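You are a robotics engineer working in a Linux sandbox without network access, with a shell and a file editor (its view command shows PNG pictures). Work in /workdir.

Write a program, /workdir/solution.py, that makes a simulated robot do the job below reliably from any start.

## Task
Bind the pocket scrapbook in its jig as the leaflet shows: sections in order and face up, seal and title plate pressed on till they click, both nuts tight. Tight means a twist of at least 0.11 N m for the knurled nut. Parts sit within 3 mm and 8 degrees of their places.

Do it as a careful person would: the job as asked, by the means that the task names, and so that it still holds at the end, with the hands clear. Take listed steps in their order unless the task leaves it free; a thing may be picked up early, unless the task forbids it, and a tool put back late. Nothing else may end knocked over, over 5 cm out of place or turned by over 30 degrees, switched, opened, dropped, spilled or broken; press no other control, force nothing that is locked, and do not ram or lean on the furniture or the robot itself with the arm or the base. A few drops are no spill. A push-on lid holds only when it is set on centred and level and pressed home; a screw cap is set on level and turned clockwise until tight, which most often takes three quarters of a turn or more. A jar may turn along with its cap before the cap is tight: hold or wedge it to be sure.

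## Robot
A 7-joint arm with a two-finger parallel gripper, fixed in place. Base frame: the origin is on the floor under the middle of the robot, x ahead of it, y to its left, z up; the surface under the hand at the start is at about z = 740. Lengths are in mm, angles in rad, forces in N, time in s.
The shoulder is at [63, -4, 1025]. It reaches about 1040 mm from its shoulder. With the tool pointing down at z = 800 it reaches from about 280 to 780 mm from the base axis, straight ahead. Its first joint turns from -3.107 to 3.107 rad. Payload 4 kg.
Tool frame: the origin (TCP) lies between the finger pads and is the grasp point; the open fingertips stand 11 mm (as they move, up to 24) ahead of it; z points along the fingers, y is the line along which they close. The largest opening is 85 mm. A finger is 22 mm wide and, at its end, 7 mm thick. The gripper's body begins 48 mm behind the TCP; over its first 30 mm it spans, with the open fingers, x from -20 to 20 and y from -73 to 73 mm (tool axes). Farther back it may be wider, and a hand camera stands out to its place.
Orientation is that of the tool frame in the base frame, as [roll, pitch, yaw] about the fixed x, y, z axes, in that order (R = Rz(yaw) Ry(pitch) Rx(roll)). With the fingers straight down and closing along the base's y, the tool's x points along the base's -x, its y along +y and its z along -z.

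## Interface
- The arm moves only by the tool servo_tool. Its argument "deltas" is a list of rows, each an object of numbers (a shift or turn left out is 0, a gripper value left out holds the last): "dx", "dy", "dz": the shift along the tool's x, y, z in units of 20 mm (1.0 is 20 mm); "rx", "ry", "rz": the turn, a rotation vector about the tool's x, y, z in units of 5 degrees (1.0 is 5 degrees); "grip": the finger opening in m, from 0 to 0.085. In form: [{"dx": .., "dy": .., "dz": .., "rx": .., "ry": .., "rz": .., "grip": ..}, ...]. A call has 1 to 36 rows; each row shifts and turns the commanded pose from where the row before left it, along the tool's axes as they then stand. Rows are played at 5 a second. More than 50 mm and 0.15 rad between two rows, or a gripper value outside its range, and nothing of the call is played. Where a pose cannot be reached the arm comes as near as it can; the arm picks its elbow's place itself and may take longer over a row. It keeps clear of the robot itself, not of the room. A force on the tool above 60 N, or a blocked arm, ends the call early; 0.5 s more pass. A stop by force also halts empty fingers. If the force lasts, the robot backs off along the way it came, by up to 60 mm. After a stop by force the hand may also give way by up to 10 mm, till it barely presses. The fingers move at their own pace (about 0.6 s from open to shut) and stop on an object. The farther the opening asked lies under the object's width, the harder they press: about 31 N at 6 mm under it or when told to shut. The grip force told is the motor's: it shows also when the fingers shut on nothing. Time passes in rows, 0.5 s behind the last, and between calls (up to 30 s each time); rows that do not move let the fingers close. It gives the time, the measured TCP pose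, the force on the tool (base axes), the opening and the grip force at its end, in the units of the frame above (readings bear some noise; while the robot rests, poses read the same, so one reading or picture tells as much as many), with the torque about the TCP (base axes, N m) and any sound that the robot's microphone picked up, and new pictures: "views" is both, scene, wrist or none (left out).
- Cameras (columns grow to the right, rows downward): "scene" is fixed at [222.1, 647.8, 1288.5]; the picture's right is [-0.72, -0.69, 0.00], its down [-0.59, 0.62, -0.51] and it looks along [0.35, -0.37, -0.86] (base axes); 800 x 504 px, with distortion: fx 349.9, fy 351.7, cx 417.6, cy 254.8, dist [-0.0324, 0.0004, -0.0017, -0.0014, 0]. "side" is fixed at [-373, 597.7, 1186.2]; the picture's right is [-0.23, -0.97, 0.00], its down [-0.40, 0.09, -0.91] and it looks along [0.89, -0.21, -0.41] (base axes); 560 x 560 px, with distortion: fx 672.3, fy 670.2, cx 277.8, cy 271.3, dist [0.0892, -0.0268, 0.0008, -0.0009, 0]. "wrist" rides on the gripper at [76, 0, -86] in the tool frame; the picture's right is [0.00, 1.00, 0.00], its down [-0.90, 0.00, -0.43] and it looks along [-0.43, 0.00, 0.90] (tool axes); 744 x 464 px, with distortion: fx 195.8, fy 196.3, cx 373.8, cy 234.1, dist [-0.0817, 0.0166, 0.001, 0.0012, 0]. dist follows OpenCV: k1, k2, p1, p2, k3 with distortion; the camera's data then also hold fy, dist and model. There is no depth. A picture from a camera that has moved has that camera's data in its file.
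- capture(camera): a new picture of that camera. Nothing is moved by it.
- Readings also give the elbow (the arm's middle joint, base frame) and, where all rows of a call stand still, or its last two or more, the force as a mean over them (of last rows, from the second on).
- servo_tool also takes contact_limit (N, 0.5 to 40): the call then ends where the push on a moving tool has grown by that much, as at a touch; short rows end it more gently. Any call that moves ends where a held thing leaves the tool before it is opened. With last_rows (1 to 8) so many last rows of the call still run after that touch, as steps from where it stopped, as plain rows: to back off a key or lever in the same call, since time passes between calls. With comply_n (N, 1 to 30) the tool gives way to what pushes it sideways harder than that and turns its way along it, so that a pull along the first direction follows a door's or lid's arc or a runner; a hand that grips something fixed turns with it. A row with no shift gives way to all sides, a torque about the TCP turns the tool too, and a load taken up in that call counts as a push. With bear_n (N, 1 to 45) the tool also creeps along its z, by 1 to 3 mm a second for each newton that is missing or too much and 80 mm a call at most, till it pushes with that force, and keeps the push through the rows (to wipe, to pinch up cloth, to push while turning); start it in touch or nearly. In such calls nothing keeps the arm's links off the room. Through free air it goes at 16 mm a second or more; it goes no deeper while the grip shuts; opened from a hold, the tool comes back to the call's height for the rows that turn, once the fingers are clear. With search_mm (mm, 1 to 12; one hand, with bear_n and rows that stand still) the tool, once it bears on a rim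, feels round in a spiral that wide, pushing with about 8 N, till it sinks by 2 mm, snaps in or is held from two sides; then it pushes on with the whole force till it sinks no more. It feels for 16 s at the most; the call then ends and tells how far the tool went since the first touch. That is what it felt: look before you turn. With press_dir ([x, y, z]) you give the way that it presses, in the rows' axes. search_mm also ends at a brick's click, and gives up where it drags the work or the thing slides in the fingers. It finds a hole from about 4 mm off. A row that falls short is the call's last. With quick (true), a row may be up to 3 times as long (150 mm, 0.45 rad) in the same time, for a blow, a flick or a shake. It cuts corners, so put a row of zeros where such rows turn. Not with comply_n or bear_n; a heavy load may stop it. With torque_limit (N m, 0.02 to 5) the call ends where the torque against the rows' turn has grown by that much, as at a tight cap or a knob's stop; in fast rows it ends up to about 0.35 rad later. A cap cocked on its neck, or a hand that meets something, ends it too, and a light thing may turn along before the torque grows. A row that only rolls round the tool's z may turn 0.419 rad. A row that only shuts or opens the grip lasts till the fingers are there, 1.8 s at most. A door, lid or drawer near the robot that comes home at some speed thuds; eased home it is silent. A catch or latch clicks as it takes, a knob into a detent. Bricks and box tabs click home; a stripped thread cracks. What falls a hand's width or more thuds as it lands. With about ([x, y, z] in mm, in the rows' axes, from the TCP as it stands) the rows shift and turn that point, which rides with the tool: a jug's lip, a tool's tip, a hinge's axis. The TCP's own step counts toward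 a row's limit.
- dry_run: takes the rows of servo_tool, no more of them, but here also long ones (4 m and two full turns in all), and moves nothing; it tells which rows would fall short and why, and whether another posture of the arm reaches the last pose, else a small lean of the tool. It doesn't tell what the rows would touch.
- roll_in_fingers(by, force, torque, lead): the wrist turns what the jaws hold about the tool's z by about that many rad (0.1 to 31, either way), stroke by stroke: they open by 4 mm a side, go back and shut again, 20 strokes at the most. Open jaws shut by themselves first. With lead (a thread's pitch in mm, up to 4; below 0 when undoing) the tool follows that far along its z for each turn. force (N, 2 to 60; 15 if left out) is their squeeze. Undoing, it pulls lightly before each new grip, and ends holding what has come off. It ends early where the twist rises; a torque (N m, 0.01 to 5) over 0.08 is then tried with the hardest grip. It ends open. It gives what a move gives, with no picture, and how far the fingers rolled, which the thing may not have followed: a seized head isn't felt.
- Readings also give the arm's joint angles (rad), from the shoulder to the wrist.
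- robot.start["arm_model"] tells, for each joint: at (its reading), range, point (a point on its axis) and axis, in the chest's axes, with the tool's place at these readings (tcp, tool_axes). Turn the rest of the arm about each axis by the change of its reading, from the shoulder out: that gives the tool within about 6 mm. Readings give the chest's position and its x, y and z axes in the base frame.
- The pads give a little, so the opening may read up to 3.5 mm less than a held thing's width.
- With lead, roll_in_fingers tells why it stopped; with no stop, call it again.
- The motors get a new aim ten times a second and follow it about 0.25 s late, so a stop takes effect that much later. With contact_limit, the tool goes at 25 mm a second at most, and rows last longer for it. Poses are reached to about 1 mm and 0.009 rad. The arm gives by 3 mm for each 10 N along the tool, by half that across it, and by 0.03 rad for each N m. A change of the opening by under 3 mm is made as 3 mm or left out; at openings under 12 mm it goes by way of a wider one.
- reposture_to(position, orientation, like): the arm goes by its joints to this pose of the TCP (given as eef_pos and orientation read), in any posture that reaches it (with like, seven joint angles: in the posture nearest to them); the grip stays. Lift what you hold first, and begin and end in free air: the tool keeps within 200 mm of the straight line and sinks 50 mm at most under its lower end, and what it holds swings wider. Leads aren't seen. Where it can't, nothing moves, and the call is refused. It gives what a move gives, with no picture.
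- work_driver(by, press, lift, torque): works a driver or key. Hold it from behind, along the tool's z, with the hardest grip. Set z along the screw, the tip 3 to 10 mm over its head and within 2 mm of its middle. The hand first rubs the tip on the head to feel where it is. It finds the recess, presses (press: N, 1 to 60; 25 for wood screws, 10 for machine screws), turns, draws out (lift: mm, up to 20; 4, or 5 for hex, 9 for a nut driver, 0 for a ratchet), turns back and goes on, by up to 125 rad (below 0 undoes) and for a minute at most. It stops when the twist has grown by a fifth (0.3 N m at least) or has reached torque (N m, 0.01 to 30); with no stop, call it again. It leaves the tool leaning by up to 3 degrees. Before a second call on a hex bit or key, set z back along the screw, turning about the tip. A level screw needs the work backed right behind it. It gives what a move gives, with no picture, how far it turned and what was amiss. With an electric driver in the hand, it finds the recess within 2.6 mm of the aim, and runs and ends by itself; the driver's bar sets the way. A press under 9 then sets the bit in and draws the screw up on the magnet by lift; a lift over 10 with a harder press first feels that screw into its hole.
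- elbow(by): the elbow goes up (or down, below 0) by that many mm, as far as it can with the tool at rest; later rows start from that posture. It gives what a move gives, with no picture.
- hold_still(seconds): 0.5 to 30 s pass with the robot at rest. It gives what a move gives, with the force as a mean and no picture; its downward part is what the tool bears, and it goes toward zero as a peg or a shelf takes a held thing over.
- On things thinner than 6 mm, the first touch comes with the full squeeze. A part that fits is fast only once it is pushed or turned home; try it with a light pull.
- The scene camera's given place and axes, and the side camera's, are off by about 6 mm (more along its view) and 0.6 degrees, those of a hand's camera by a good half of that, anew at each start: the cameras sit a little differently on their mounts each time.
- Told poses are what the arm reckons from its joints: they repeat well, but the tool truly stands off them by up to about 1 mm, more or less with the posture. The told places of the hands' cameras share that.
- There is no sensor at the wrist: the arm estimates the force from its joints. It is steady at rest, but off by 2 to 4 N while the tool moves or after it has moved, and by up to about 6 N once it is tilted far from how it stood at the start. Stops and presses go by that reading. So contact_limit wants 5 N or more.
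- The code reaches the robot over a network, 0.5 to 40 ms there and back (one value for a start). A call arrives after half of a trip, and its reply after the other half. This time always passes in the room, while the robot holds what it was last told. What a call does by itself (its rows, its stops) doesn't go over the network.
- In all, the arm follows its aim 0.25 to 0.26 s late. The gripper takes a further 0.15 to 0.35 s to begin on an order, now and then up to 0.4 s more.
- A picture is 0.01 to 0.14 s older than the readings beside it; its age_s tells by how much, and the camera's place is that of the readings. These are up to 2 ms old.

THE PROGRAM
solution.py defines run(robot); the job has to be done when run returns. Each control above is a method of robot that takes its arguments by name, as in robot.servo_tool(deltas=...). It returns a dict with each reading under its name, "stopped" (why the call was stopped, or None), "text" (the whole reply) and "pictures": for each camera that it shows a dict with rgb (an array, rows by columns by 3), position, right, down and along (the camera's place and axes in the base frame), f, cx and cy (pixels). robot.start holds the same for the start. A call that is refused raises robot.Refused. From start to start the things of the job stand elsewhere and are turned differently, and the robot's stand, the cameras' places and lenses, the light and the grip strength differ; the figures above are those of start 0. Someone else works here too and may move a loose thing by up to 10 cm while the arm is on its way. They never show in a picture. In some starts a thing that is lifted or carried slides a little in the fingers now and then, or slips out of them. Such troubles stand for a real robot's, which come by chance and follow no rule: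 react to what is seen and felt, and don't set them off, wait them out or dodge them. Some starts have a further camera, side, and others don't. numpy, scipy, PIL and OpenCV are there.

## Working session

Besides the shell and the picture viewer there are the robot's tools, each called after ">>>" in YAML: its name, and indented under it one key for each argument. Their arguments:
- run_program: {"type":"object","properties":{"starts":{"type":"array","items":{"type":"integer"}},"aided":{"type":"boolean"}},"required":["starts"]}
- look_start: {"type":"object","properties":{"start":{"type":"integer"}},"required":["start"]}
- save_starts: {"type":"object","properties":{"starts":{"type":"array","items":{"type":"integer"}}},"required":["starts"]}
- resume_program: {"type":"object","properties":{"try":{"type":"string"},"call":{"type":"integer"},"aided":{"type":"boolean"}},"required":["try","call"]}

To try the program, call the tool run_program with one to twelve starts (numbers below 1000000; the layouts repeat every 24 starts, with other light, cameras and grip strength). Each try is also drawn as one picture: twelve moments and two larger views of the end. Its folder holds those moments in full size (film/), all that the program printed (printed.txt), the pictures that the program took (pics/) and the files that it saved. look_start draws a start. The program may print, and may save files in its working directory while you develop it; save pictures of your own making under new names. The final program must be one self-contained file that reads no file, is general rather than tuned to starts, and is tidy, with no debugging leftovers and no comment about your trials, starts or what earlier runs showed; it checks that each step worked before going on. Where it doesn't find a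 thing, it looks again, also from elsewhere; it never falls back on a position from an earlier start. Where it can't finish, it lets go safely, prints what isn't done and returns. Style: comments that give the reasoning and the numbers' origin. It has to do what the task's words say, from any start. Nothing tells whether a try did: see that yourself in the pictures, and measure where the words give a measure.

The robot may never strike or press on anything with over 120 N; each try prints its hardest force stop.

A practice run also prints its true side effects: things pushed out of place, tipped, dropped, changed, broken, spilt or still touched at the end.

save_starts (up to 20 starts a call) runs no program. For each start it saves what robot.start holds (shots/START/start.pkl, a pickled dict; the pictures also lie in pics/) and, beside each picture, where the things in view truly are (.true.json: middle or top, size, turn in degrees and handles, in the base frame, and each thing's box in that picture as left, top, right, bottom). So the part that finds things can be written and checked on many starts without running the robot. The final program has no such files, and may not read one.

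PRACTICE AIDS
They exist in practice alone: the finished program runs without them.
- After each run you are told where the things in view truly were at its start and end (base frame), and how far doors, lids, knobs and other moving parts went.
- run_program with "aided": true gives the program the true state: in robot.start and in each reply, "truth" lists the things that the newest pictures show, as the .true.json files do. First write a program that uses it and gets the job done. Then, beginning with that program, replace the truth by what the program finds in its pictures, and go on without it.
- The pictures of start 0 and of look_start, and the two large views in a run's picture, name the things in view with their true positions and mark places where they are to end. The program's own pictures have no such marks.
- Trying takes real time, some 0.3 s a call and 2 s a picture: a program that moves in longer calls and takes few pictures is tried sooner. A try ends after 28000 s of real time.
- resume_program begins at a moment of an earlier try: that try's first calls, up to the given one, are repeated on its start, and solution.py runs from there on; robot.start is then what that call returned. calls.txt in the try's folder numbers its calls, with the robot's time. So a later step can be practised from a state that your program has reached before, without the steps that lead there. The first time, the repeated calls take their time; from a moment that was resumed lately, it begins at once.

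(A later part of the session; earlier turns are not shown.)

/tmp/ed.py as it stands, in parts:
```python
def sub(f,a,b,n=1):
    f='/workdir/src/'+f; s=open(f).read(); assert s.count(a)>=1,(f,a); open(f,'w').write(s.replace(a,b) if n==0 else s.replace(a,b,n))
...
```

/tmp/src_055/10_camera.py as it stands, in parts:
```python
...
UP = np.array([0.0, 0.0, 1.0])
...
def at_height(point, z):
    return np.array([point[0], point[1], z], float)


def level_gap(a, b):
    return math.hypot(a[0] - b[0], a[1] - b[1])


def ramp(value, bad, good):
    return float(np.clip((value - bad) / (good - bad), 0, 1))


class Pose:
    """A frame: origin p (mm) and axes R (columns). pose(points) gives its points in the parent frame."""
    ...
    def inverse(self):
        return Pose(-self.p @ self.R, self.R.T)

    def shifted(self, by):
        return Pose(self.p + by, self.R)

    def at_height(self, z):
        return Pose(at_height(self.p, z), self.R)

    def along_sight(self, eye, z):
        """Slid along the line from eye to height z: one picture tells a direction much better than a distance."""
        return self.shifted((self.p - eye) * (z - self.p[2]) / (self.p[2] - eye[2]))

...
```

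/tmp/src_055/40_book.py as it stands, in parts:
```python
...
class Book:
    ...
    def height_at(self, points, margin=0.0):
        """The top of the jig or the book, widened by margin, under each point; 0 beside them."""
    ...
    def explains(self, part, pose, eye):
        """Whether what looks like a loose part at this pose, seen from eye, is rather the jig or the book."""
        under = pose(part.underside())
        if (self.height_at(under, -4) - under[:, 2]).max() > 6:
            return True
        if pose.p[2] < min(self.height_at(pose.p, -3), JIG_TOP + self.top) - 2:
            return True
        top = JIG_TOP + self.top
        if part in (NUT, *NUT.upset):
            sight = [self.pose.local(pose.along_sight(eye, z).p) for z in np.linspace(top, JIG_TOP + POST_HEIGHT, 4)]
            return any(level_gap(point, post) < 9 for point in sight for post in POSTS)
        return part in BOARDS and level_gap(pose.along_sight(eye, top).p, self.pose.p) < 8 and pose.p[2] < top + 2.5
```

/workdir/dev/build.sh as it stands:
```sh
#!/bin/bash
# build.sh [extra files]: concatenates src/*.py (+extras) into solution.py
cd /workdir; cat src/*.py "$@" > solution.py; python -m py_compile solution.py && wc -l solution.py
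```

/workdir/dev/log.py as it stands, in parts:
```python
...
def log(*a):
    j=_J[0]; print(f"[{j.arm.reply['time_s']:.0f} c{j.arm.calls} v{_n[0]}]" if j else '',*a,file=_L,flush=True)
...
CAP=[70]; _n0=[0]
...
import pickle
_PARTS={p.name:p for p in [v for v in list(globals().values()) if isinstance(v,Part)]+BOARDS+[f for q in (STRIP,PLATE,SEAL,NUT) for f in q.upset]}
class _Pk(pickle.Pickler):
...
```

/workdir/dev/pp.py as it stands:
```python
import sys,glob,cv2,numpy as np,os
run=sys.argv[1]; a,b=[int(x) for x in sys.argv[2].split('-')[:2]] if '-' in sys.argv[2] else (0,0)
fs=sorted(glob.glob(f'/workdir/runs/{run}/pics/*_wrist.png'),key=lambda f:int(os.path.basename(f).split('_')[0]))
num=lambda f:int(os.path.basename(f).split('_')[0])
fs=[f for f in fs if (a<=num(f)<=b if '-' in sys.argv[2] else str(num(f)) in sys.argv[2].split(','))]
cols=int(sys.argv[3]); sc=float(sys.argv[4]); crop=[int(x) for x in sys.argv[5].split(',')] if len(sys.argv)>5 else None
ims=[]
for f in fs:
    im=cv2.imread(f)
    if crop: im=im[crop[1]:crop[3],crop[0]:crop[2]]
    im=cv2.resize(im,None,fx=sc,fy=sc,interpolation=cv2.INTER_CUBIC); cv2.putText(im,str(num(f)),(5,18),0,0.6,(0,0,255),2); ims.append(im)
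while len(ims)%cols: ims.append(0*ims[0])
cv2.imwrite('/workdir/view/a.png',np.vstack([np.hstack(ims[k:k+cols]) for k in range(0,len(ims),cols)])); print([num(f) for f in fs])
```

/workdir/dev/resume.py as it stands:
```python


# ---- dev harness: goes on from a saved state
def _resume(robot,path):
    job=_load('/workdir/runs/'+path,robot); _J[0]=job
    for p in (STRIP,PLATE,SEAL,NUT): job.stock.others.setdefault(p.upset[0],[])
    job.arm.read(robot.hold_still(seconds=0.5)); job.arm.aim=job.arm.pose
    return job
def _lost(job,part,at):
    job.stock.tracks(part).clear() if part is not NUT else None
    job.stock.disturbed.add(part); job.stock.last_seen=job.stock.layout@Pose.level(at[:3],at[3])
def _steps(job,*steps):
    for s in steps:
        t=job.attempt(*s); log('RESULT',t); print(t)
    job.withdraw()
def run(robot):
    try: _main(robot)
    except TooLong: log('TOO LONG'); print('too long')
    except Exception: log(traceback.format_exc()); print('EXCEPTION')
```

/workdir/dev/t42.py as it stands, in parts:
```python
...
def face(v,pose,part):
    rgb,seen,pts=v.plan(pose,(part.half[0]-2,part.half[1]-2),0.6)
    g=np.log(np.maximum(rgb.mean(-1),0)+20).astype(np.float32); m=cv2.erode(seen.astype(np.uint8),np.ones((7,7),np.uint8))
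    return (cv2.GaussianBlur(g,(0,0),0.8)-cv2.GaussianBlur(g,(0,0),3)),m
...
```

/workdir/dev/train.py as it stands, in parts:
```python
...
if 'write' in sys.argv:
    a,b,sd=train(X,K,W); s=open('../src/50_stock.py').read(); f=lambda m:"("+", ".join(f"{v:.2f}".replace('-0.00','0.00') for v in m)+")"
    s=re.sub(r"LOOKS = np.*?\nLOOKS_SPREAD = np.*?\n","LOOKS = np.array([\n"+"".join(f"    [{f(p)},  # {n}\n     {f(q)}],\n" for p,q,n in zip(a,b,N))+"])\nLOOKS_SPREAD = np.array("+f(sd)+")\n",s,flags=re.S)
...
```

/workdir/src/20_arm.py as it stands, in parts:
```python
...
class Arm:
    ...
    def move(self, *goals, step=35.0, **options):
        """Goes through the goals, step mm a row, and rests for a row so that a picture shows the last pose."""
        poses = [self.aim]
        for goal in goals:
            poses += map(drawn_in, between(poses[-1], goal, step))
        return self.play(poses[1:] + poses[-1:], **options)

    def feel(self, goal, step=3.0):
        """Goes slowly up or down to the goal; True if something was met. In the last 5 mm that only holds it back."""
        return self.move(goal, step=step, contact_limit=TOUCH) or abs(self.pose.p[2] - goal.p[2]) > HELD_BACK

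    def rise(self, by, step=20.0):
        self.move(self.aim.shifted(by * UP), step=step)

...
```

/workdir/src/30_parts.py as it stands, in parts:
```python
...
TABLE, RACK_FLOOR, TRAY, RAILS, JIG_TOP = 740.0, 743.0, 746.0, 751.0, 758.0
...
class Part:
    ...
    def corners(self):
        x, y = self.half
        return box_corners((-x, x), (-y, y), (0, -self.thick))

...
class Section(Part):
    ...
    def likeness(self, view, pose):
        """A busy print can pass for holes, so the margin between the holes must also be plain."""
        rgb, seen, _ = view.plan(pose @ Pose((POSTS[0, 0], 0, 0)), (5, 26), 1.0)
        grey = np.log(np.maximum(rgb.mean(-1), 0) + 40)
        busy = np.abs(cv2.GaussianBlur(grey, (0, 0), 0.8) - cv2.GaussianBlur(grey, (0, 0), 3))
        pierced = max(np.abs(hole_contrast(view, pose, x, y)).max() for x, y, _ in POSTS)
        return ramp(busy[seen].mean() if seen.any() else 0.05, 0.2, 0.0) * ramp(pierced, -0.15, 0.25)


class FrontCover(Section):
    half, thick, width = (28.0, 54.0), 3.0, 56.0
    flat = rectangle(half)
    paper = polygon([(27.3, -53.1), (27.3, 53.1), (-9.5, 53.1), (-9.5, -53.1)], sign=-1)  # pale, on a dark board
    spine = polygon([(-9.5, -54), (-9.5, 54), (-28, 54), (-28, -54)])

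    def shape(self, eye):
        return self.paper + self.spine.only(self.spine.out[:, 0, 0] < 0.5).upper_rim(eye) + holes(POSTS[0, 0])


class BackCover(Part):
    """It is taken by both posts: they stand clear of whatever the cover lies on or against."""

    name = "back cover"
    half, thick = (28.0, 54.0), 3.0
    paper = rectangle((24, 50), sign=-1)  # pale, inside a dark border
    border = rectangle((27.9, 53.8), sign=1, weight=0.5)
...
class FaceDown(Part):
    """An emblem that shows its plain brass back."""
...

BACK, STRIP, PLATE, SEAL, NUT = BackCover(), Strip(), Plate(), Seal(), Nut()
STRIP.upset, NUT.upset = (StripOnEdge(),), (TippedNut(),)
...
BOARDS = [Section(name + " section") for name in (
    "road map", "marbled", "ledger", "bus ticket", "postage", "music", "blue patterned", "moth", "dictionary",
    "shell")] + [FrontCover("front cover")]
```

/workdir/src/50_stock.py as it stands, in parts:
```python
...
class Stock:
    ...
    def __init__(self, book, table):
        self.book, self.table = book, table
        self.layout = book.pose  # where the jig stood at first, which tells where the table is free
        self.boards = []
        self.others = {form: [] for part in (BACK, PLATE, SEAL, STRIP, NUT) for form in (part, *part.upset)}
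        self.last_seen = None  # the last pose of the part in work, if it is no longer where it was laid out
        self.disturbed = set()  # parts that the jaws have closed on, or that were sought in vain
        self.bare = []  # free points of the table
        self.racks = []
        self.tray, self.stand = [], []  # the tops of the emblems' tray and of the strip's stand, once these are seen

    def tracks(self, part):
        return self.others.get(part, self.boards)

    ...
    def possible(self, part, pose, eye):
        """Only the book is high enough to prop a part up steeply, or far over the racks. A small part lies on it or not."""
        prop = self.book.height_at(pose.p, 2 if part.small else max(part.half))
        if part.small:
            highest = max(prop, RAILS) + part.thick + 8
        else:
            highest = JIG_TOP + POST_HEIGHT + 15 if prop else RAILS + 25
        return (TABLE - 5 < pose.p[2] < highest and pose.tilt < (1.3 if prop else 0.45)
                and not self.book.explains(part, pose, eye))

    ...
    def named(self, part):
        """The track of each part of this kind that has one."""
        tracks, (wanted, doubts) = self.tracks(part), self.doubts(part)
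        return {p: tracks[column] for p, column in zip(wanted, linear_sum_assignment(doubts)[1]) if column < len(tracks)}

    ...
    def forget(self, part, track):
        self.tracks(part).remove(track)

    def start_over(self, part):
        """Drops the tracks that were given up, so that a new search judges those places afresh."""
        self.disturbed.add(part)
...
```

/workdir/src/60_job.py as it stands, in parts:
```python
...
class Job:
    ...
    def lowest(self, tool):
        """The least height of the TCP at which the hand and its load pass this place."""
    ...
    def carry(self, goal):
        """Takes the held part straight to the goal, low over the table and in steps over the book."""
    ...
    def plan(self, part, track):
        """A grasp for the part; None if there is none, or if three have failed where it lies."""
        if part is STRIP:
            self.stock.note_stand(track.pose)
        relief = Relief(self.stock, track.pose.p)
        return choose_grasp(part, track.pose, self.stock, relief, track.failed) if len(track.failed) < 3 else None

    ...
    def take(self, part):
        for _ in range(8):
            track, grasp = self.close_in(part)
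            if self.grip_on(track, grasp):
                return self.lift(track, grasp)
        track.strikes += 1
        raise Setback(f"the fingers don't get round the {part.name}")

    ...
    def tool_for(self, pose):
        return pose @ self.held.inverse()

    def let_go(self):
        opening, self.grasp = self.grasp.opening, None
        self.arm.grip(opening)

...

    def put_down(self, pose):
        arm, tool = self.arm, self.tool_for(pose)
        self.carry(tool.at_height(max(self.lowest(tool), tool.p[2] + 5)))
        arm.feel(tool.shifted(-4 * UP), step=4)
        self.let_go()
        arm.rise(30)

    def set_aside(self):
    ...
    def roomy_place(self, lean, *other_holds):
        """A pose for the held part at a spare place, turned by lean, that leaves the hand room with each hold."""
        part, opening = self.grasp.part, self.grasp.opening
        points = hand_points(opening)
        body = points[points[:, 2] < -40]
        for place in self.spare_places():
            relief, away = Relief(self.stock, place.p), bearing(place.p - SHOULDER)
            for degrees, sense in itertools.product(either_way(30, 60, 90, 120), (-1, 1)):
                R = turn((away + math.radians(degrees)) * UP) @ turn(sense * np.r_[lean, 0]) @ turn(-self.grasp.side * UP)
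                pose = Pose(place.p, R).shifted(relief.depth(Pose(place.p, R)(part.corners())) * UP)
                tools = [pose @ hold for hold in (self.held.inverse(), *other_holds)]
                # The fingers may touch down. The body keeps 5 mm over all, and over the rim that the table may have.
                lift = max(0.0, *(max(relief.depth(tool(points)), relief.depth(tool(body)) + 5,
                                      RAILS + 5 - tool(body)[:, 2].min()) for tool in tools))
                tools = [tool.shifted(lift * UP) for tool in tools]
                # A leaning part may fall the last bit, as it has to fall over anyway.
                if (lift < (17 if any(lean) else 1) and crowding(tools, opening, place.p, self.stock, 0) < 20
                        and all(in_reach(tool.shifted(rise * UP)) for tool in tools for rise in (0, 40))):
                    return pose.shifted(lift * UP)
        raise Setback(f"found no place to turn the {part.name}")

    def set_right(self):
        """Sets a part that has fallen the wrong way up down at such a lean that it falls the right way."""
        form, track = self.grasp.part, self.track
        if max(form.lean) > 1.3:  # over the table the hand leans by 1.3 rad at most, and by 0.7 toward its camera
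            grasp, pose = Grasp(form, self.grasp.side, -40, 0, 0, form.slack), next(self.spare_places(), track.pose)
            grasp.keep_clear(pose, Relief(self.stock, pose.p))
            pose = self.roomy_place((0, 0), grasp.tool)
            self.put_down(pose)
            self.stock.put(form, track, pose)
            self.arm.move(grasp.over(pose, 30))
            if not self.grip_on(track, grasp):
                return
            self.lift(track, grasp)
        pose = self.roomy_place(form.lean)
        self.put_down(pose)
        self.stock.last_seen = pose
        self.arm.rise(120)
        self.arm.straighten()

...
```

```bash
cd /workdir && cp -r src /tmp/src_before_flip && python - <<'E'
import sys; sys.path.insert(0,'/tmp')
from ed import *
sub('30_parts.py','''        return ramp(busy[seen].mean() if seen.any() else 0.05, 0.2, 0.0) * ramp(pierced, -0.15, 0.25)

''','''        return ramp(busy[seen].mean() if seen.any() else 0.05, 0.2, 0.0) * ramp(pierced, -0.15, 0.25)

    @staticmethod
    def printing(view, pose):
        """The page's fine detail, which a shadow's edge doesn't have: 0.015 at most on a back, and over 0.02 on a face."""
        rgb, seen, _ = view.plan(pose @ Pose((7, 0, 0)), (15, 44), 1.0)
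        seen &= rgb.min(-1) < 240  # glare wipes out any print
        grey = cv2.GaussianBlur(rgb.mean(-1), (0, 0), 0.6).clip(0, 255).astype(np.uint8)
        paper = cv2.medianBlur(grey, 5).astype(float)
        return np.percentile((np.abs(grey - paper) / (paper + 40))[seen], 90) if seen.mean() > 0.3 else math.nan

    def locate(self, views, guess):
        """Either side has the same outline, so the print decides which is up."""
        fit = super().locate(views, guess)
        if (np.fmax.reduce([self.printing(view, fit.pose) for view in views]) < 0.018) != bool(self.lean):
            fit.quality = 0.0
        return fit

''')
sub('30_parts.py','''BACK, STRIP, PLATE, SEAL, NUT = BackCover()''','''class Overturned(Section):
    """A board that shows its plain back."""

    lean = FaceDown.lean

    def __init__(self, board):
        super().__init__(f"overturned {board.name}")
        self.half, self.thick, self.width, self.flat = board.half, board.thick, board.width, board.flat

    def likeness(self, view, pose):
        return super().likeness(view, pose) * ramp(np.fmin(self.printing(view, pose), 1), 0.03, 0.018)


BACK, STRIP, PLATE, SEAL, NUT = BackCover()''')
sub('30_parts.py','''    "shell")] + [FrontCover("front cover")]
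''','''    "shell")] + [FrontCover("front cover")]
for each in BOARDS:
    each.upset = (Overturned(each),)
''')
sub('40_book.py',"return part in BOARDS and level_gap(pose.along_sight(eye, top).p, self.pose.p) < 8 and pose.p[2] < top + 2.5",
"""return (isinstance(part, Section) and level_gap(pose.along_sight(eye, top).p, self.pose.p) < 8
                and pose.p[2] < top + 2.5)""")
sub('50_stock.py','''        self.others = {form: [] for part in (BACK, PLATE, SEAL, STRIP, NUT) for form in (part, *part.upset)}
''','''        self.others = {form: [] for part in (BACK, PLATE, SEAL, STRIP, NUT, *BOARDS) for form in (part, *part.upset)
                       if form not in BOARDS}
''')
sub('50_stock.py','''        prop = self.book.height_at(pose.p, 2 if part.small else max(part.half))
''','''        if isinstance(part, Overturned) and any(  # from afar, a faint print passes for none
                level_gap(pose.along_sight(eye, track.pose.p[2]).p, track.pose.p) < 10 and part not in board.upset
                for board, track in self.named(BOARDS[0]).items()):
            return False
        prop = self.book.height_at(pose.p, 2 if part.small else max(part.half))
''')
sub('60_job.py','''        pose = self.roomy_place(form.lean)
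        self.put_down(pose)
        self.stock.last_seen = pose
''','''        # A board falls toward the hand, which has to draw back from under it.
        back = Pose(-max(form.half) * 1.7 * UP * isinstance(form, Overturned))
        pose = self.roomy_place(form.lean, self.held.inverse() @ back)
        self.put_down(pose, back)
        self.stock.last_seen = pose
''')
sub('60_job.py','''    def put_down(self, pose):
        arm, tool = self.arm, self.tool_for(pose)
        self.carry(tool.at_height(max(self.lowest(tool), tool.p[2] + 5)))
        arm.feel(tool.shifted(-4 * UP), step=4)
        self.let_go()
        arm.rise(30)
''','''    def put_down(self, pose, back=Pose(0 * UP)):
        arm, tool = self.arm, self.tool_for(pose)
        self.carry(tool.at_height(max(self.lowest(tool), tool.p[2] + 5)))
        arm.feel(tool.shifted(-4 * UP), step=4)
        self.let_go()
        arm.move(arm.aim @ back, (arm.aim @ back).shifted(30 * UP), step=20)
''')
E
sed -i 's/for q in (STRIP,PLATE,SEAL,NUT) for f in q.upset\]}/for q in (STRIP,PLATE,SEAL,NUT,*BOARDS) for f in q.upset]}/' dev/log.py dev/st.py
sed -i 's/for p in (STRIP,PLATE,SEAL,NUT): job.stock.others/for p in (STRIP,PLATE,SEAL,NUT,*BOARDS): job.stock.others/' dev/resume.py dev/t129.py
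bash dev/build.sh; cat dev/t41.py | head -12; ls runs/060_start271/*.pkl runs/060_start269/*.pkl | tr '\n' ' '
```

```text
2596 solution.py
from t40 import *
import re
def views(run):
    return sorted(f[:-4] for f in glob.glob(f'/workdir/runs/{run}/v*.png'))
def steps(run):
    out=[]
    for l in open(f'/workdir/runs/{run}/log.txt'):
        m=re.match(r'\[(\d+) c(\d+) v(\d+)\] == (\w+) (.*?) ?cpu',l)
        if m: out.append((int(m[3]),m[4],m[5]))
    return out
def calpose(run):
    for l in open(f'/workdir/runs/{run}/log.txt'):
runs/060_start269/state0.pkl runs/060_start269/state126.pkl runs/060_start269/state163.pkl runs/060_start269/state17.pkl runs/060_start269/state193.pkl runs/060_start269/state218.pkl runs/060_start269/state241.pkl runs/060_start269/state268.pkl runs/060_start269/state312.pkl runs/060_start269/state335.pkl runs/060_start269/state362.pkl runs/060_start269/state392.pkl runs/060_start269/state435.pkl runs/060_start269/state462.pkl runs/060_start269/state497.pkl runs/060_start269/state530.pkl runs/060_start269/state649.pkl runs/060_start269/state694.pkl runs/060_start269/state782.pkl runs/060_start271/state0.pkl runs/060_start271/state115.pkl runs/060_start271/state138.pkl runs/060_start271/state163.pkl runs/060_start271/state18.pkl runs/060_start271/state188.pkl runs/060_start271/state239.pkl runs/060_start271/state262.pkl runs/060_start271/state285.pkl runs/060_start271/state308.pkl runs/060_start271/state334.pkl runs/060_start271/state358.pkl runs/060_start271/state381.pkl runs/060_start271/state445.pkl runs/060_start271/state481.pkl runs/060_start271/state50.pkl runs/060_start271/state512.pkl runs/060_start271/state585.pkl runs/060_start271/state86.pkl 
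```

```bash
cd /workdir && python - <<'E'
import sys; sys.path.insert(0,'/tmp')
from ed import *
sub('60_job.py','''                tools = [pose @ hold for hold in (self.held.inverse(), *other_holds)]
''','''                if pose(part.corners())[:, 2].min() > RAILS + 1:  # it would lie on something else
                    continue
                tools = [pose @ hold for hold in (self.held.inverse(), *other_holds)]
''')
E
grep "==" runs/060_start271/log.txt | cut -c1-80
cat > /tmp/m.py <<'E'
def _flip(job,b):
    job.take(b); job.grasp.part=b.upset[0]; job.set_right(); log('FLIPPED')
def _main(robot):
    CAP[0]=110
    job=_resume(robot,'060_start271/state86.pkl')
    _flip(job,BOARDS[0])
    _steps(job,(job.thread,BOARDS[0]))
E
bash dev/build.sh dev/log.py dev/resume.py /tmp/m.py
```

```text
[0 c0 v0] == find_jig cpu 1
[35 c18 v8] == lay_back_cover cpu 6
[84 c50 v18] == new cpu 14
[138 c86 v36] == thread road map section cpu 28
[175 c115 v46] == thread marbled section cpu 30
[203 c138 v54] == thread ledger section cpu 31
[236 c163 v62] == thread bus ticket section cpu 33
[263 c188 v70] == thread postage section cpu 35
[327 c239 v81] == thread music section cpu 38
[356 c262 v89] == thread blue patterned section cpu 40
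[380 c285 v97] == thread moth section cpu 41
[408 c308 v105] == thread dictionary section cpu 43
[440 c334 v113] == thread shell section cpu 44
[466 c358 v121] == thread front cover cpu 46
[493 c381 v129] == press_on title plate cpu 48
[590 c445 v144] == press_on seal cpu 65
[633 c481 v152] == thread brass strip cpu 66
[670 c512 v163] == screw_on_nut cpu 70
[931 c585 v172] == screw_on_nut cpu 73
2768 solution.py
```

>>> resume_program:
  try: "060_start271"
  call: 86

```text
start 271: the program ran to its end; ended at 439 s after 144 calls; force stops 0; side effects: none; picture: runs/067_start271/film.png
truly, at the start (base frame, mm): binding jig middle [361.0, 525.0, 751.0], turned 6.0 degrees; back cover middle [-43.0, 523.0, 774.0], turned 102.0 degrees; road map section middle [604.0, 518.0, 753.0], turned 1.0 degrees; marbled section middle [37.0, 395.0, 753.0], turned -3.0 degrees; ledger section middle [612.0, 379.0, 753.0], turned 5.0 degrees; bus ticket section middle [223.0, 522.0, 753.0], turned -5.0 degrees; postage section middle [691.0, 523.0, 753.0], turned 1.0 degrees; music section middle [125.0, 389.0, 753.0], turned -3.0 degrees; blue patterned section middle [516.0, 513.0, 753.0], turned 5.0 degrees; moth section middle [47.0, 535.0, 753.0], turned -5.0 degrees; dictionary section middle [699.0, 384.0, 753.0], turned 1.0 degrees; shell section middle [135.0, 528.0, 753.0], turned -3.0 degrees; front cover middle [524.0, 374.0, 753.0], turned 3.0 degrees; brass spine strip middle [377.0, 655.0, 752.0], turned 94.0 degrees; bee seal medallion middle [358.0, 350.0, 754.0], turned 9.0 degrees; title plate middle [421.0, 361.0, 753.0], turned 9.0 degrees
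truly, at the end (base frame, mm): binding jig middle [361.0, 525.0, 751.0], turned 6.0 degrees; back cover middle [361.0, 525.0, 790.0], turned 6.0 degrees; road map section middle [362.0, 525.0, 763.0], turned 6.0 degrees; marbled section middle [37.0, 395.0, 753.0], turned -3.0 degrees; ledger section middle [612.0, 379.0, 753.0], turned 5.0 degrees; bus ticket section middle [223.0, 522.0, 753.0], turned -5.0 degrees; postage section middle [691.0, 523.0, 753.0], turned 1.0 degrees; music section middle [125.0, 389.0, 753.0], turned -3.0 degrees; blue patterned section middle [516.0, 513.0, 753.0], turned 5.0 degrees; moth section middle [47.0, 535.0, 753.0], turned -5.0 degrees; dictionary section middle [699.0, 384.0, 753.0], turned 1.0 degrees; shell section middle [135.0, 528.0, 753.0], turned -3.0 degrees; front cover middle [524.0, 374.0, 753.0], turned 3.0 degrees; brass spine strip middle [377.0, 655.0, 752.0], turned 94.0 degrees; bee seal medallion middle [358.0, 350.0, 754.0], turned 9.0 degrees; title plate middle [421.0, 361.0, 753.0], turned 9.0 degrees
None
```

```bash
cd /workdir && R=$(ls runs | tail -1); echo $R; cut -c1-220 runs/$R/log.txt | head -90
```

```text
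067_start271
[144 c91 v2]   locate q 0.95 (240.3,-31.6,756.0 y-4.8 t0.0) from (240.2,-31.6,756.2 y-4.7 t1.1)
[145 c92 v2]  grasp road map section (240.3,-31.6,756.0 y-4.8 t0.0) side 90 lean [-2.  6.] roll 48 cover 8.8 open 68 at [ -0. -11.] doubt 3.6
[150 c96 v2]   grip 44 54.1 [1.1, 0.7, -0.9]
[150 c97 v3]   hold [-0.56 -0.12  0.4 ] [-0.22 -0.02 -0.21] sup 0.96 0.96 op 54.1
[152 c98 v3]  SET RIGHT
[152 c98 v3]   roomy (-162.9,-126.2,756.3 y-27.7 t0.0) tool (-169.0,-137.6,767.4 y62.5 t6.5) 0.0
[161 c100 v3]   feel put_down True above goal 3.9 side [-0.27  0.52] F [0.1, 0.4, 0.7]
[170 c106 v3]   grip 44 54.1 [0.0, -1.2, -0.9]
[170 c107 v4]   hold [-0.19  0.28 -1.06] [-0.43 -0.03 -0.05] sup 0.91 0.91 op 54.1
[171 c108 v4]   roomy (-162.9,-126.2,799.6 y32.3 t66.6) tool (-155.6,-137.4,800.2 y122.5 t73.9) 62.0
[186 c111 v4]   feel put_down True above goal 2.9 side [-0.07 -0.39] F [0.3, 2.0, -3.0]
[187 c112 v4]   elbow -1.49
[196 c117 v4]   elbow -0.47
[209 c122 v4]   straighten swivel -0.05
[209 c122 v4] FLIPPED
[209 c122 v4] == thread road map section cpu 2
[213 c126 v6]   bookfit 2 [-0.61  0.61] 0.1 sup 0.75 shown 1.0
[216 c128 v7]   note road map section [('(152.2,-27.3,755.7 y-0.8 t1.3)', 0.96), ('(328.4,-35.8,755.4 y-4.7 t0.2)', 0.94)]
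[222 c130 v8]   note road map section [('(-249.3,-110.3,755.9 y-9.3 t0.4)', 0.94), ('(-153.8,-142.5,756.7 y23.8 t0.3)', 0.89), ('(-336.3,-94.2,754.8 y-8.6 t1.0)', 0.83)]
[222 c130 v8]   note overturned road map section []
[233 c132 v9]   note road map section [('(-249.3,-110.3,755.9 y-9.3 t0.4)', 0.94), ('(-154.2,-142.5,756.2 y23.8 t0.5)', 0.9)]
[236 c134 v10]   locate q 0.9 (-154.2,-142.6,756.0 y23.8 t0.0) from (-154.2,-142.5,756.2 y23.8 t0.5)
[239 c137 v11]   note road map section [('(-154.0,-142.6,756.6 y23.8 t0.6)', 0.9), ('(-249.3,-110.3,755.9 y-9.3 t0.4)', 0.94)]
[243 c139 v12]   locate q 0.88 (-154.1,-142.5,755.9 y23.8 t0.0) from (-154.0,-142.6,756.6 y23.8 t0.6)
[246 c142 v13]   note road map section [('(-249.2,-110.7,756.2 y-9.3 t0.5)', 0.95), ('(-154.1,-142.5,755.9 y23.8 t0.0)', 0.9), ('(-336.3,-94.2,754.8 y-8.6 t1.0)', 0.83), ('(-287.9,-102.7,747.0 y168.5 t9.5)', 0.69)]
[246 c142 v13]   note overturned road map section [('(-287.9,-102.7,747.0 y168.5 t9.5)', 0.69)]
[256 c144 v14]   note overturned road map section [('(-286.2,-104.6,750.5 y170.4 t17.1)', 0.69)]
[262 c146 v15]   note overturned road map section [('(-286.0,-104.5,750.7 y170.5 t16.7)', 0.69)]
[266 c148 v16]   locate q 0.65 (-286.0,-104.5,751.1 y170.5 t15.9) from (-286.0,-104.5,750.7 y170.5 t16.7)
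[270 c150 v17]   note overturned road map section [('(-286.1,-104.5,750.8 y170.6 t16.4)', 0.69)]
[274 c152 v18]   locate q 0.65 (-286.1,-104.4,750.9 y170.6 t16.1) from (-286.1,-104.5,750.8 y170.6 t16.4)
[278 c154 v19]   note overturned road map section [('(-286.2,-104.5,751.0 y170.5 t16.6)', 0.69)]
[282 c156 v20]   locate q 0.67 (-286.2,-104.5,750.7 y170.5 t16.4) from (-286.2,-104.5,751.0 y170.5 t16.6)
[286 c158 v21]   note overturned road map section [('(-286.0,-104.6,750.8 y170.6 t16.6)', 0.69)]
[290 c160 v22]   locate q 0.66 (-286.0,-104.5,750.8 y170.6 t16.3) from (-286.0,-104.6,750.8 y170.6 t16.6)
[294 c162 v23]   note road map section [('(-249.2,-110.7,756.2 y-9.3 t0.5)', 0.95), ('(-154.1,-142.5,755.9 y23.8 t0.0)', 0.9), ('(103.4,-164.7,760.0 y178.0 t1.7)', 0.76)]
[294 c162 v23]   note overturned road map section [('(-153.6,-142.1,757.7 y23.8 t1.4)', 0.82)]
[305 c164 v24]   note overturned road map section [('(-154.1,-142.6,756.4 y23.8 t0.7)', 0.91)]
[309 c166 v25]   locate q 0.9 (-154.1,-142.7,755.9 y23.8 t0.0) from (-154.1,-142.6,756.4 y23.8 t0.7)
[310 c167 v25]  grasp road map section (-154.1,-142.7,755.9 y23.8 t0.0) side 90 lean [0. 0.] roll 54 cover 4.4 open 68 at [0. 0.] doubt 13.9
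[315 c170 v25]   feel reach_down True above goal 7.5 side [-0.23 -0.29] F [1.2, -1.3, 1.7]
[316 c171 v25]   reach_down True (-154.1,-142.7,755.9 y23.8 t0.0) over goal -0.1
[317 c172 v25]   grip 44 54.1 [0.2, -1.2, -0.6]
[317 c173 v26]   hold [-0.65 -0.11  0.51] [0.3  1.42 0.19] sup 0.88 0.89 op 54.1
[318 c174 v26]  SET RIGHT
[318 c174 v26]   roomy (-162.9,-126.2,756.3 y-27.7 t0.0) tool (-162.5,-126.1,772.0 y62.1 t1.4) -0.0
[323 c176 v26]   feel put_down True above goal 3.7 side [ 0.15 -0.14] F [-1.4, 1.7, -0.2]
[332 c181 v26]   feel reach_down True above goal 8.4 side [1.29 2.56] F [-1.9, -0.8, 1.0]
[334 c183 v26]   grip 44 54.1 [-1.3, -0.3, -2.6]
[334 c184 v27]   hold [-0.17 -1.22 -1.1 ] [-0.26 -0.33 -0.44] sup 0.93 0.93 op 54.1
[335 c185 v27]   roomy (-162.9,-126.2,799.6 y32.3 t66.6) tool (-155.2,-137.9,801.5 y124.3 t73.7) 62.0
[351 c188 v27]   feel put_down True above goal 2.8 side [ 0.23 -0.28] F [0.4, 2.3, -2.6]
[352 c189 v27]   elbow -1.56
[360 c194 v27]   elbow -0.47
[374 c199 v27]   straighten swivel -0.05
[377 c201 v28]   note road map section [('(-154.1,-142.5,755.9 y23.8 t0.0)', 0.9), ('(-249.2,-110.7,756.2 y-9.3 t0.5)', 0.95), ('(-336.3,-94.2,754.8 y-8.6 t1.0)', 0.83)]
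[377 c201 v28]   note overturned road map section []
[387 c203 v29]   note road map section [('(-249.2,-110.7,756.2 y-9.3 t0.5)', 0.95), ('(-154.1,-142.5,755.9 y23.8 t0.0)', 0.9), ('(-336.3,-94.2,754.8 y-8.6 t1.0)', 0.83), ('(-287.4,-103.0,747.9 y168.3 t10.1)', 0.7)]
[387 c203 v29]   note overturned road map section [('(-287.4,-103.0,747.9 y168.3 t10.1)', 0.7)]
[397 c205 v30]   note road map section [('(-249.2,-110.7,756.2 y-9.3 t0.5)', 0.95), ('(-154.1,-142.5,755.9 y23.8 t0.0)', 0.9)]
[397 c205 v30]   note overturned road map section []
[408 c207 v31]   note road map section [('(-153.0,-143.8,757.0 y23.9 t0.6)', 0.9), ('(-249.2,-110.7,756.2 y-9.3 t0.5)', 0.95)]
[412 c209 v32]   locate q 0.82 (-153.1,-144.1,756.0 y24.0 t0.0) from (-153.0,-143.8,757.0 y23.9 t0.6)
[413 c210 v32]  grasp road map section (-153.1,-144.1,756.0 y24.0 t0.0) side 90 lean [0. 0.] roll 54 cover 4.5 open 68 at [0. 0.] doubt 20.6
[417 c212 v32]   feel reach_down True above goal 7.3 side [0.2 0. ] F [2.1, 0.7, 1.2]
[418 c213 v32]   reach_down True (-153.1,-144.1,756.0 y24.0 t0.0) over goal -0.2
[419 c214 v32]   grip 44 54.1 [1.0, 0.9, 2.0]
[419 c215 v33]   hold [-0.81 -0.37  0.75] [0.2  0.93 0.22] sup 0.89 0.89 op 54.1
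[422 c218 v34]   bookfit 1 [ 0.93 -0.41] 0.0 sup 0.77 shown 0.53
[427 c220 v35]   hold [-0.81 -0.37  0.75] [0.2  0.93 0.22] sup 0.88 0.91 op 54.1
[427 c220 v35]   bookfit 1 [ 0.7  -0.16] 0.2 sup 0.78 shown 0.09
[430 c222 v35]   feel slide_on False above goal -0.3 side [ 0.44 -0.57] F [-0.2, 0.9, -1.0]
[430 c223 v36]   hold [-0.81 -0.37  0.75] [0.2  0.93 0.22] sup 0.79 0.85 op 54.1
[430 c223 v36]   bookfit 1 [ 0.8  -0.28] 0.3 sup 0.88 shown 0.1
[434 c224 v36]   feel slide_on False above goal -0.7 side [ 0.34 -0.67] F [0.8, 2.0, -0.4]
[437 c229 v38]   on_book [ 0.73 -0.46  0.45] [-0.48 -0.14 -0.54] sup 0.88 q 0.83
[437 c229 v38] RESULT None
```

```bash
cd /workdir && python - <<'E'
import sys; sys.path.insert(0,'/tmp')
from ed import *
sub('50_stock.py','''        self.tracks(part).remove(track)
''','''        self.tracks(part).remove(track)
        if isinstance(part, Overturned):  # its outline has been noted as a board's, too
            self.boards[:] = [other for other in self.boards if level_gap(other.pose.p, track.pose.p) > 10]
''')
sub('30_parts.py','''    lean = FaceDown.lean

    def __init__(self, board):''','''    least = 0.68  # the gap between two boards is as plain, and nearly fits the outline
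    lean = FaceDown.lean

    def __init__(self, board):''')
E
cd dev; python t61.py 067_start271 4,8,9,10,23,25,28,31 3 0.65
```

```text
(no output)
```

View /workdir/view/a.png

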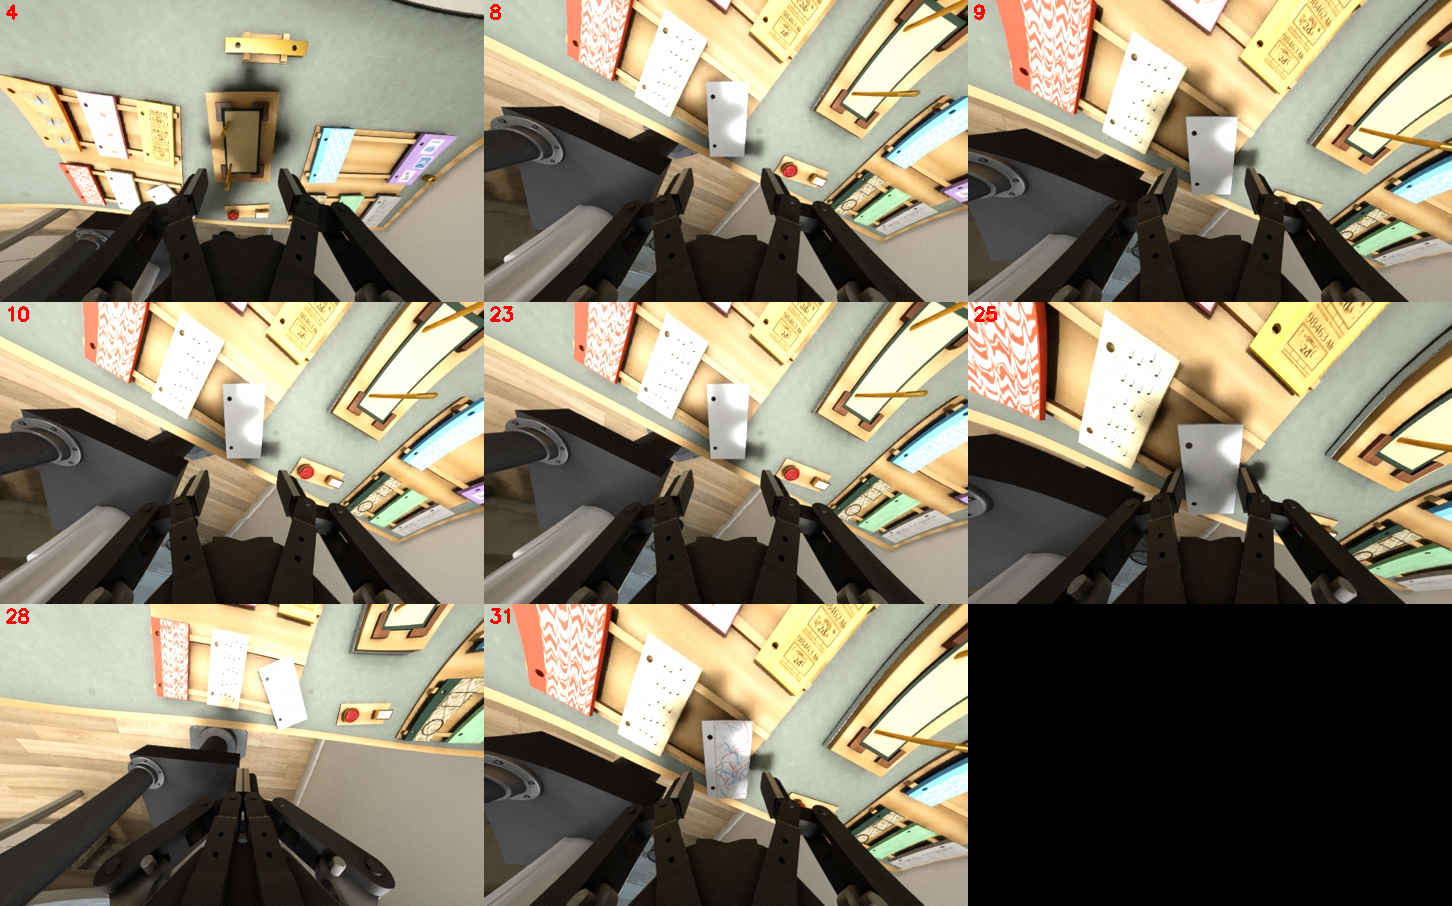

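```bash
cd /workdir && wc -l runs/059_start271/calls.txt && awk '{print $1,$2,substr($4,1,1)}' runs/059_start271/calls.txt | sed -n '330,460p' | tr '\n' ';' ; cd dev; python pp.py 059_start271 126-149 6 0.33
```

```text
575 runs/059_start271/calls.txt
330 436.9 s;331 438.6 s;332 438.6 c;333 440.1 s;334 441.2 s;335 442.3 s;336 442.3 c;337 443.4 s;338 443.4 c;339 444.6 s;340 446.9 s;341 446.9 c;342 448.6 s;343 448.6 c;344 449.8 s;345 450.9 s;346 452.4 s;347 453.5 s;348 453.6 c;349 455.0 s;350 456.7 s;351 456.7 c;352 462.5 s;353 462.5 c;354 463.7 s;355 465.4 s;356 465.5 c;357 466.7 s;358 468.2 s;359 469.3 s;360 469.3 c;361 470.4 s;362 470.5 c;363 473.4 s;364 473.4 c;365 475.1 s;366 475.2 c;367 476.3 s;368 477.4 s;369 478.9 s;370 480.2 s;371 480.2 c;372 481.7 s;373 483.4 s;374 483.4 c;375 488.6 s;376 489.5 s;377 490.4 s;378 490.4 c;379 491.6 s;380 491.6 c;381 494.0 s;382 494.1 c;383 497.2 s;384 499.3 s;385 499.3 c;386 517.5 s;387 517.5 c;388 536.2 s;389 536.2 c;390 541.6 s;391 542.3 s;392 542.3 c;393 561.4 s;394 561.5 c;395 576.9 s;396 576.9 c;397 593.9 s;398 593.9 c;399 609.7 s;400 609.7 c;401 624.5 s;402 624.5 c;403 643.8 s;404 643.8 c;405 663.2 s;406 663.2 c;407 681.6 s;408 681.6 c;409 699.5 s;410 699.5 c;411 708.0 s;412 708.0 c;413 717.4 s;414 717.4 c;415 727.0 s;416 727.0 c;417 736.4 s;418 736.5 c;419 745.1 s;420 745.1 c;421 753.9 s;422 753.9 c;423 762.4 s;424 762.4 c;425 770.8 s;426 770.8 c;427 779.2 s;428 779.2 c;429 787.5 s;430 787.5 c;431 796.5 s;432 796.5 c;433 805.7 s;434 805.7 c;435 814.5 s;436 814.5 c;437 823.4 s;438 823.4 c;439 831.6 s;440 831.6 c;441 841.3 s;442 841.3 c;443 852.3 s;444 852.3 c;445 861.1 s;446 862.0 s;447 865.2 s;448 865.2 c;449 866.3 s;450 866.3 c;451 868.3 s;452 868.3 c;453 886.6 s;454 886.6 c;455 904.8 s;456 904.8 c;457 921.8 s;458 921.9 c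;459 936.9 s;460 936.9 c;[126, 130, 135, 137, 140, 142, 148]
```

View /workdir/view/a.png

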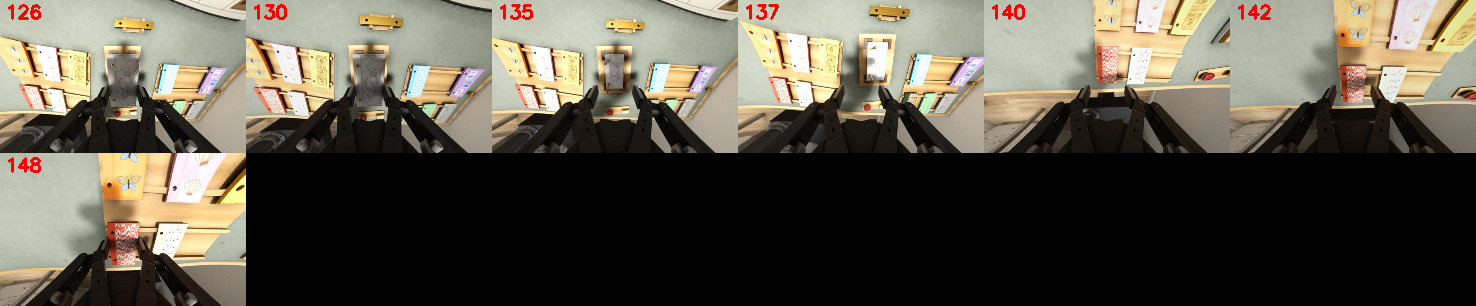

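```bash
cd /workdir && cat > /tmp/m.py <<'E'
def _main(robot):
    CAP[0]=110
    job=_resume(robot,'060_start271/state358.pkl'); b=BOARDS[-1]
    job.stock.boards.remove(job.stock.named(b)[b]); job.stock.disturbed.add(b)
    job.stock.last_seen=job.arm.pose.at_height(830)@Pose((0,0,0),np.diag([1,-1,-1]))
    _steps(job,(job.thread,b))
E
bash dev/build.sh dev/log.py dev/resume.py /tmp/m.py
```

```text
2770 solution.py
```

>>> resume_program:
  try: "059_start271"
  call: 377

```text
start 271: the program ran to its end; ended at 2512 s after 218 calls; force stops 0; side effects: none; picture: runs/068_start271/film.png
truly, at the start (base frame, mm): binding jig middle [361.0, 525.0, 751.0], turned 6.0 degrees; back cover middle [-43.0, 523.0, 774.0], turned 102.0 degrees; road map section middle [604.0, 518.0, 753.0], turned 1.0 degrees; marbled section middle [37.0, 395.0, 753.0], turned -3.0 degrees; ledger section middle [612.0, 379.0, 753.0], turned 5.0 degrees; bus ticket section middle [223.0, 522.0, 753.0], turned -5.0 degrees; postage section middle [691.0, 523.0, 753.0], turned 1.0 degrees; music section middle [125.0, 389.0, 753.0], turned -3.0 degrees; blue patterned section middle [516.0, 513.0, 753.0], turned 5.0 degrees; moth section middle [47.0, 535.0, 753.0], turned -5.0 degrees; dictionary section middle [699.0, 384.0, 753.0], turned 1.0 degrees; shell section middle [135.0, 528.0, 753.0], turned -3.0 degrees; front cover middle [524.0, 374.0, 753.0], turned 3.0 degrees; brass spine strip middle [377.0, 655.0, 752.0], turned 94.0 degrees; bee seal medallion middle [358.0, 350.0, 754.0], turned 9.0 degrees; title plate middle [421.0, 361.0, 753.0], turned 9.0 degrees
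truly, at the end (base frame, mm): binding jig middle [361.0, 525.0, 751.0], turned 6.0 degrees; back cover middle [361.0, 525.0, 789.0], turned 6.0 degrees; road map section middle [360.0, 525.0, 763.0], turned 6.0 degrees; marbled section middle [361.0, 525.0, 767.0], turned 6.0 degrees; ledger section middle [361.0, 525.0, 772.0], turned 7.0 degrees; bus ticket section middle [360.0, 525.0, 776.0], turned 6.0 degrees; postage section middle [360.0, 525.0, 781.0], turned 6.0 degrees; music section middle [361.0, 525.0, 785.0], turned 6.0 degrees; blue patterned section middle [361.0, 525.0, 790.0], turned 6.0 degrees; moth section middle [361.0, 525.0, 794.0], turned 6.0 degrees; dictionary section middle [360.0, 525.0, 798.0], turned 6.0 degrees; shell section middle [361.0, 525.0, 803.0], turned 6.0 degrees; front cover middle [444.0, 514.0, 742.0], turned -174.0 degrees; brass spine strip middle [377.0, 655.0, 752.0], turned 94.0 degrees; bee seal medallion middle [358.0, 350.0, 754.0], turned 9.0 degrees; title plate middle [421.0, 361.0, 753.0], turned 9.0 degrees
the front cover is not in sight
```

```bash
cd /workdir && R=$(ls runs | tail -1); echo $R; cut -c1-220 runs/$R/log.txt | head -90
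```

```text
068_start271
[491 c359 v0] == thread front cover cpu 1
[494 c363 v2]   bookfit 2 [-0.63  0.42] -0.1 sup 0.66 shown 0.85
[495 c365 v3]   note front cover [('(81.7,-19.6,745.6 y-179.5 t5.6)', 0.56)]
[495 c365 v3]   note overturned front cover [('(80.7,-19.5,745.1 y-179.8 t0.6)', 0.84)]
[527 c367 v4]   note overturned front cover []
[532 c369 v5]   note overturned front cover []
[536 c371 v6]   note overturned front cover []
[541 c373 v7]   note front cover [('(-0.3,2.0,816.6 y0.0 t12.6)', 0.6)]
[541 c373 v7]   note overturned front cover [('(80.7,-19.5,745.1 y-179.8 t0.6)', 0.84)]
[574 c375 v8]   note front cover []
[578 c377 v9]   note front cover []
[578 c377 v9]   note overturned front cover []
[610 c379 v10]   note front cover [('(82.4,-21.4,743.2 y179.7 t5.2)', 0.59)]
[610 c379 v10]   note overturned front cover [('(80.2,-18.5,745.2 y179.9 t1.0)', 0.86)]
[639 c381 v11]   note front cover []
[639 c381 v11]   note overturned front cover [('(80.2,-18.5,745.2 y179.9 t1.0)', 0.86)]
[671 c383 v12]   note front cover [('(-0.3,2.0,816.6 y0.0 t12.6)', 0.6), ('(61.9,15.1,822.0 y0.7 t12.0)', 0.56)]
[671 c383 v12]   note overturned front cover [('(80.2,-18.5,745.2 y179.9 t1.0)', 0.86)]
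[702 c385 v13]   note front cover [('(82.4,-21.4,743.2 y179.7 t5.2)', 0.59)]
[702 c385 v13]   note overturned front cover [('(80.2,-18.5,745.2 y179.9 t1.0)', 0.86)]
[733 c387 v14]   note front cover []
[733 c387 v14]   note overturned front cover [('(80.2,-18.5,745.2 y179.9 t1.0)', 0.86)]
[766 c389 v15]   note front cover []
[766 c389 v15]   note overturned front cover []
[798 c391 v16]   note front cover []
[798 c391 v16]   note overturned front cover []
[830 c393 v17]   note front cover [('(-64.4,6.0,809.8 y179.7 t1.6)', 0.61)]
[830 c393 v17]   note overturned front cover []
[863 c395 v18]   note front cover []
[863 c395 v18]   note overturned front cover []
[880 c397 v19]   note front cover []
[880 c397 v19]   note overturned front cover []
[898 c399 v20]   note front cover []
[898 c399 v20]   note overturned front cover []
[916 c401 v21]   note front cover []
[916 c401 v21]   note overturned front cover []
[934 c403 v22]   note front cover []
[934 c403 v22]   note overturned front cover []
[953 c405 v23]   note front cover []
[953 c405 v23]   note overturned front cover []
[972 c407 v24]   note front cover []
[972 c407 v24]   note overturned front cover [('(80.2,-18.5,745.2 y179.9 t1.0)', 0.86)]
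[989 c409 v25]   note front cover [('(61.9,15.1,822.0 y0.7 t12.0)', 0.56)]
[989 c409 v25]   note overturned front cover [('(80.2,-18.5,745.2 y179.9 t1.0)', 0.86)]
[1007 c411 v26]   note front cover [('(2.6,2.0,812.2 y0.3 t6.8)', 0.63)]
[1007 c411 v26]   note overturned front cover []
[1025 c413 v27]   note front cover []
[1025 c413 v27]   note overturned front cover [('(80.2,-18.5,745.2 y179.9 t1.0)', 0.86)]
[1042 c415 v28]   note front cover []
[1042 c415 v28]   note overturned front cover []
[1060 c417 v29]   note front cover []
[1060 c417 v29]   note overturned front cover []
[1078 c419 v30]   note front cover []
[1078 c419 v30]   note overturned front cover []
[1095 c421 v31]   note front cover []
[1095 c421 v31]   note overturned front cover []
[1111 c423 v32]   note front cover []
[1111 c423 v32]   note overturned front cover []
[1128 c425 v33]   note front cover []
[1128 c425 v33]   note overturned front cover []
[1145 c427 v34]   note front cover [('(2.6,2.0,812.2 y0.3 t6.8)', 0.63), ('(61.9,15.1,822.0 y0.7 t12.0)', 0.56), ('(82.4,-21.4,743.2 y179.7 t5.2)', 0.59)]
[1145 c427 v34]   note overturned front cover [('(80.2,-18.5,745.2 y179.9 t1.0)', 0.86)]
[1166 c429 v35]   note front cover [('(53.9,-1.4,796.8 y1.0 t1.7)', 0.55)]
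[1166 c429 v35]   note overturned front cover []
[1166 c429 v35] SETBACK the front cover is not in sight
[1166 c429 v35]  recover NoneType (205.6,-54.3,862.6 y89.9 t0.4) 0.0
[1189 c435 v37]   bookfit 2 [-0.06 -0.14] -0.1 sup 0.78 shown 0.97
[1191 c437 v38]   note front cover []
[1191 c437 v38]   note overturned front cover [('(80.6,-19.7,744.4 y-179.7 t1.0)', 0.82)]
[1223 c439 v39]   note overturned front cover []
[1228 c441 v40]   note overturned front cover []
[1232 c443 v41]   note overturned front cover []
[1237 c445 v42]   note front cover [('(-0.5,1.7,816.0 y0.1 t13.5)', 0.61)]
[1237 c445 v42]   note overturned front cover [('(80.6,-19.7,744.4 y-179.7 t1.0)', 0.82)]
[1270 c447 v43]   note front cover [('(0.2,-0.7,810.7 y0.3 t10.6)', 0.61)]
[1275 c449 v44]   note front cover [('(0.2,-0.7,810.7 y0.3 t10.6)', 0.61)]
[1275 c449 v44]   note overturned front cover []
[1307 c451 v45]   note front cover [('(82.4,-21.4,743.2 y179.7 t5.2)', 0.59)]
[1307 c451 v45]   note overturned front cover [('(78.8,-16.3,749.0 y-179.8 t1.3)', 0.82)]
[1338 c453 v46]   note front cover [('(82.4,-21.4,743.2 y179.7 t5.2)', 0.59)]
[1338 c453 v46]   note overturned front cover [('(78.8,-16.3,749.0 y-179.8 t1.3)', 0.82)]
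[1369 c455 v47]   note front cover [('(0.2,-0.7,810.7 y0.3 t10.6)', 0.61), ('(82.4,-21.4,743.2 y179.7 t5.2)', 0.59)]
[1369 c455 v47]   note overturned front cover [('(78.8,-16.3,749.0 y-179.8 t1.3)', 0.82)]
[1400 c457 v48]   note front cover [('(68.4,-16.6,811.4 y-0.6 t2.8)', 0.64)]
[1400 c457 v48]   note overturned front cover []
[1431 c459 v49]   note front cover [('(68.4,-16.6,811.4 y-0.6 t2.8)', 0.64)]
[1431 c459 v49]   note overturned front cover [('(80.1,-20.0,745.2 y-179.7 t1.2)', 0.85)]
[1464 c461 v50]   note front cover [('(-71.2,22.3,813.1 y179.7 t1.0)', 0.51)]
[1464 c461 v50]   note overturned front cover []
[1497 c463 v51]   note front cover [('(-80.6,-16.8,817.1 y-178.4 t1.6)', 0.54)]
```

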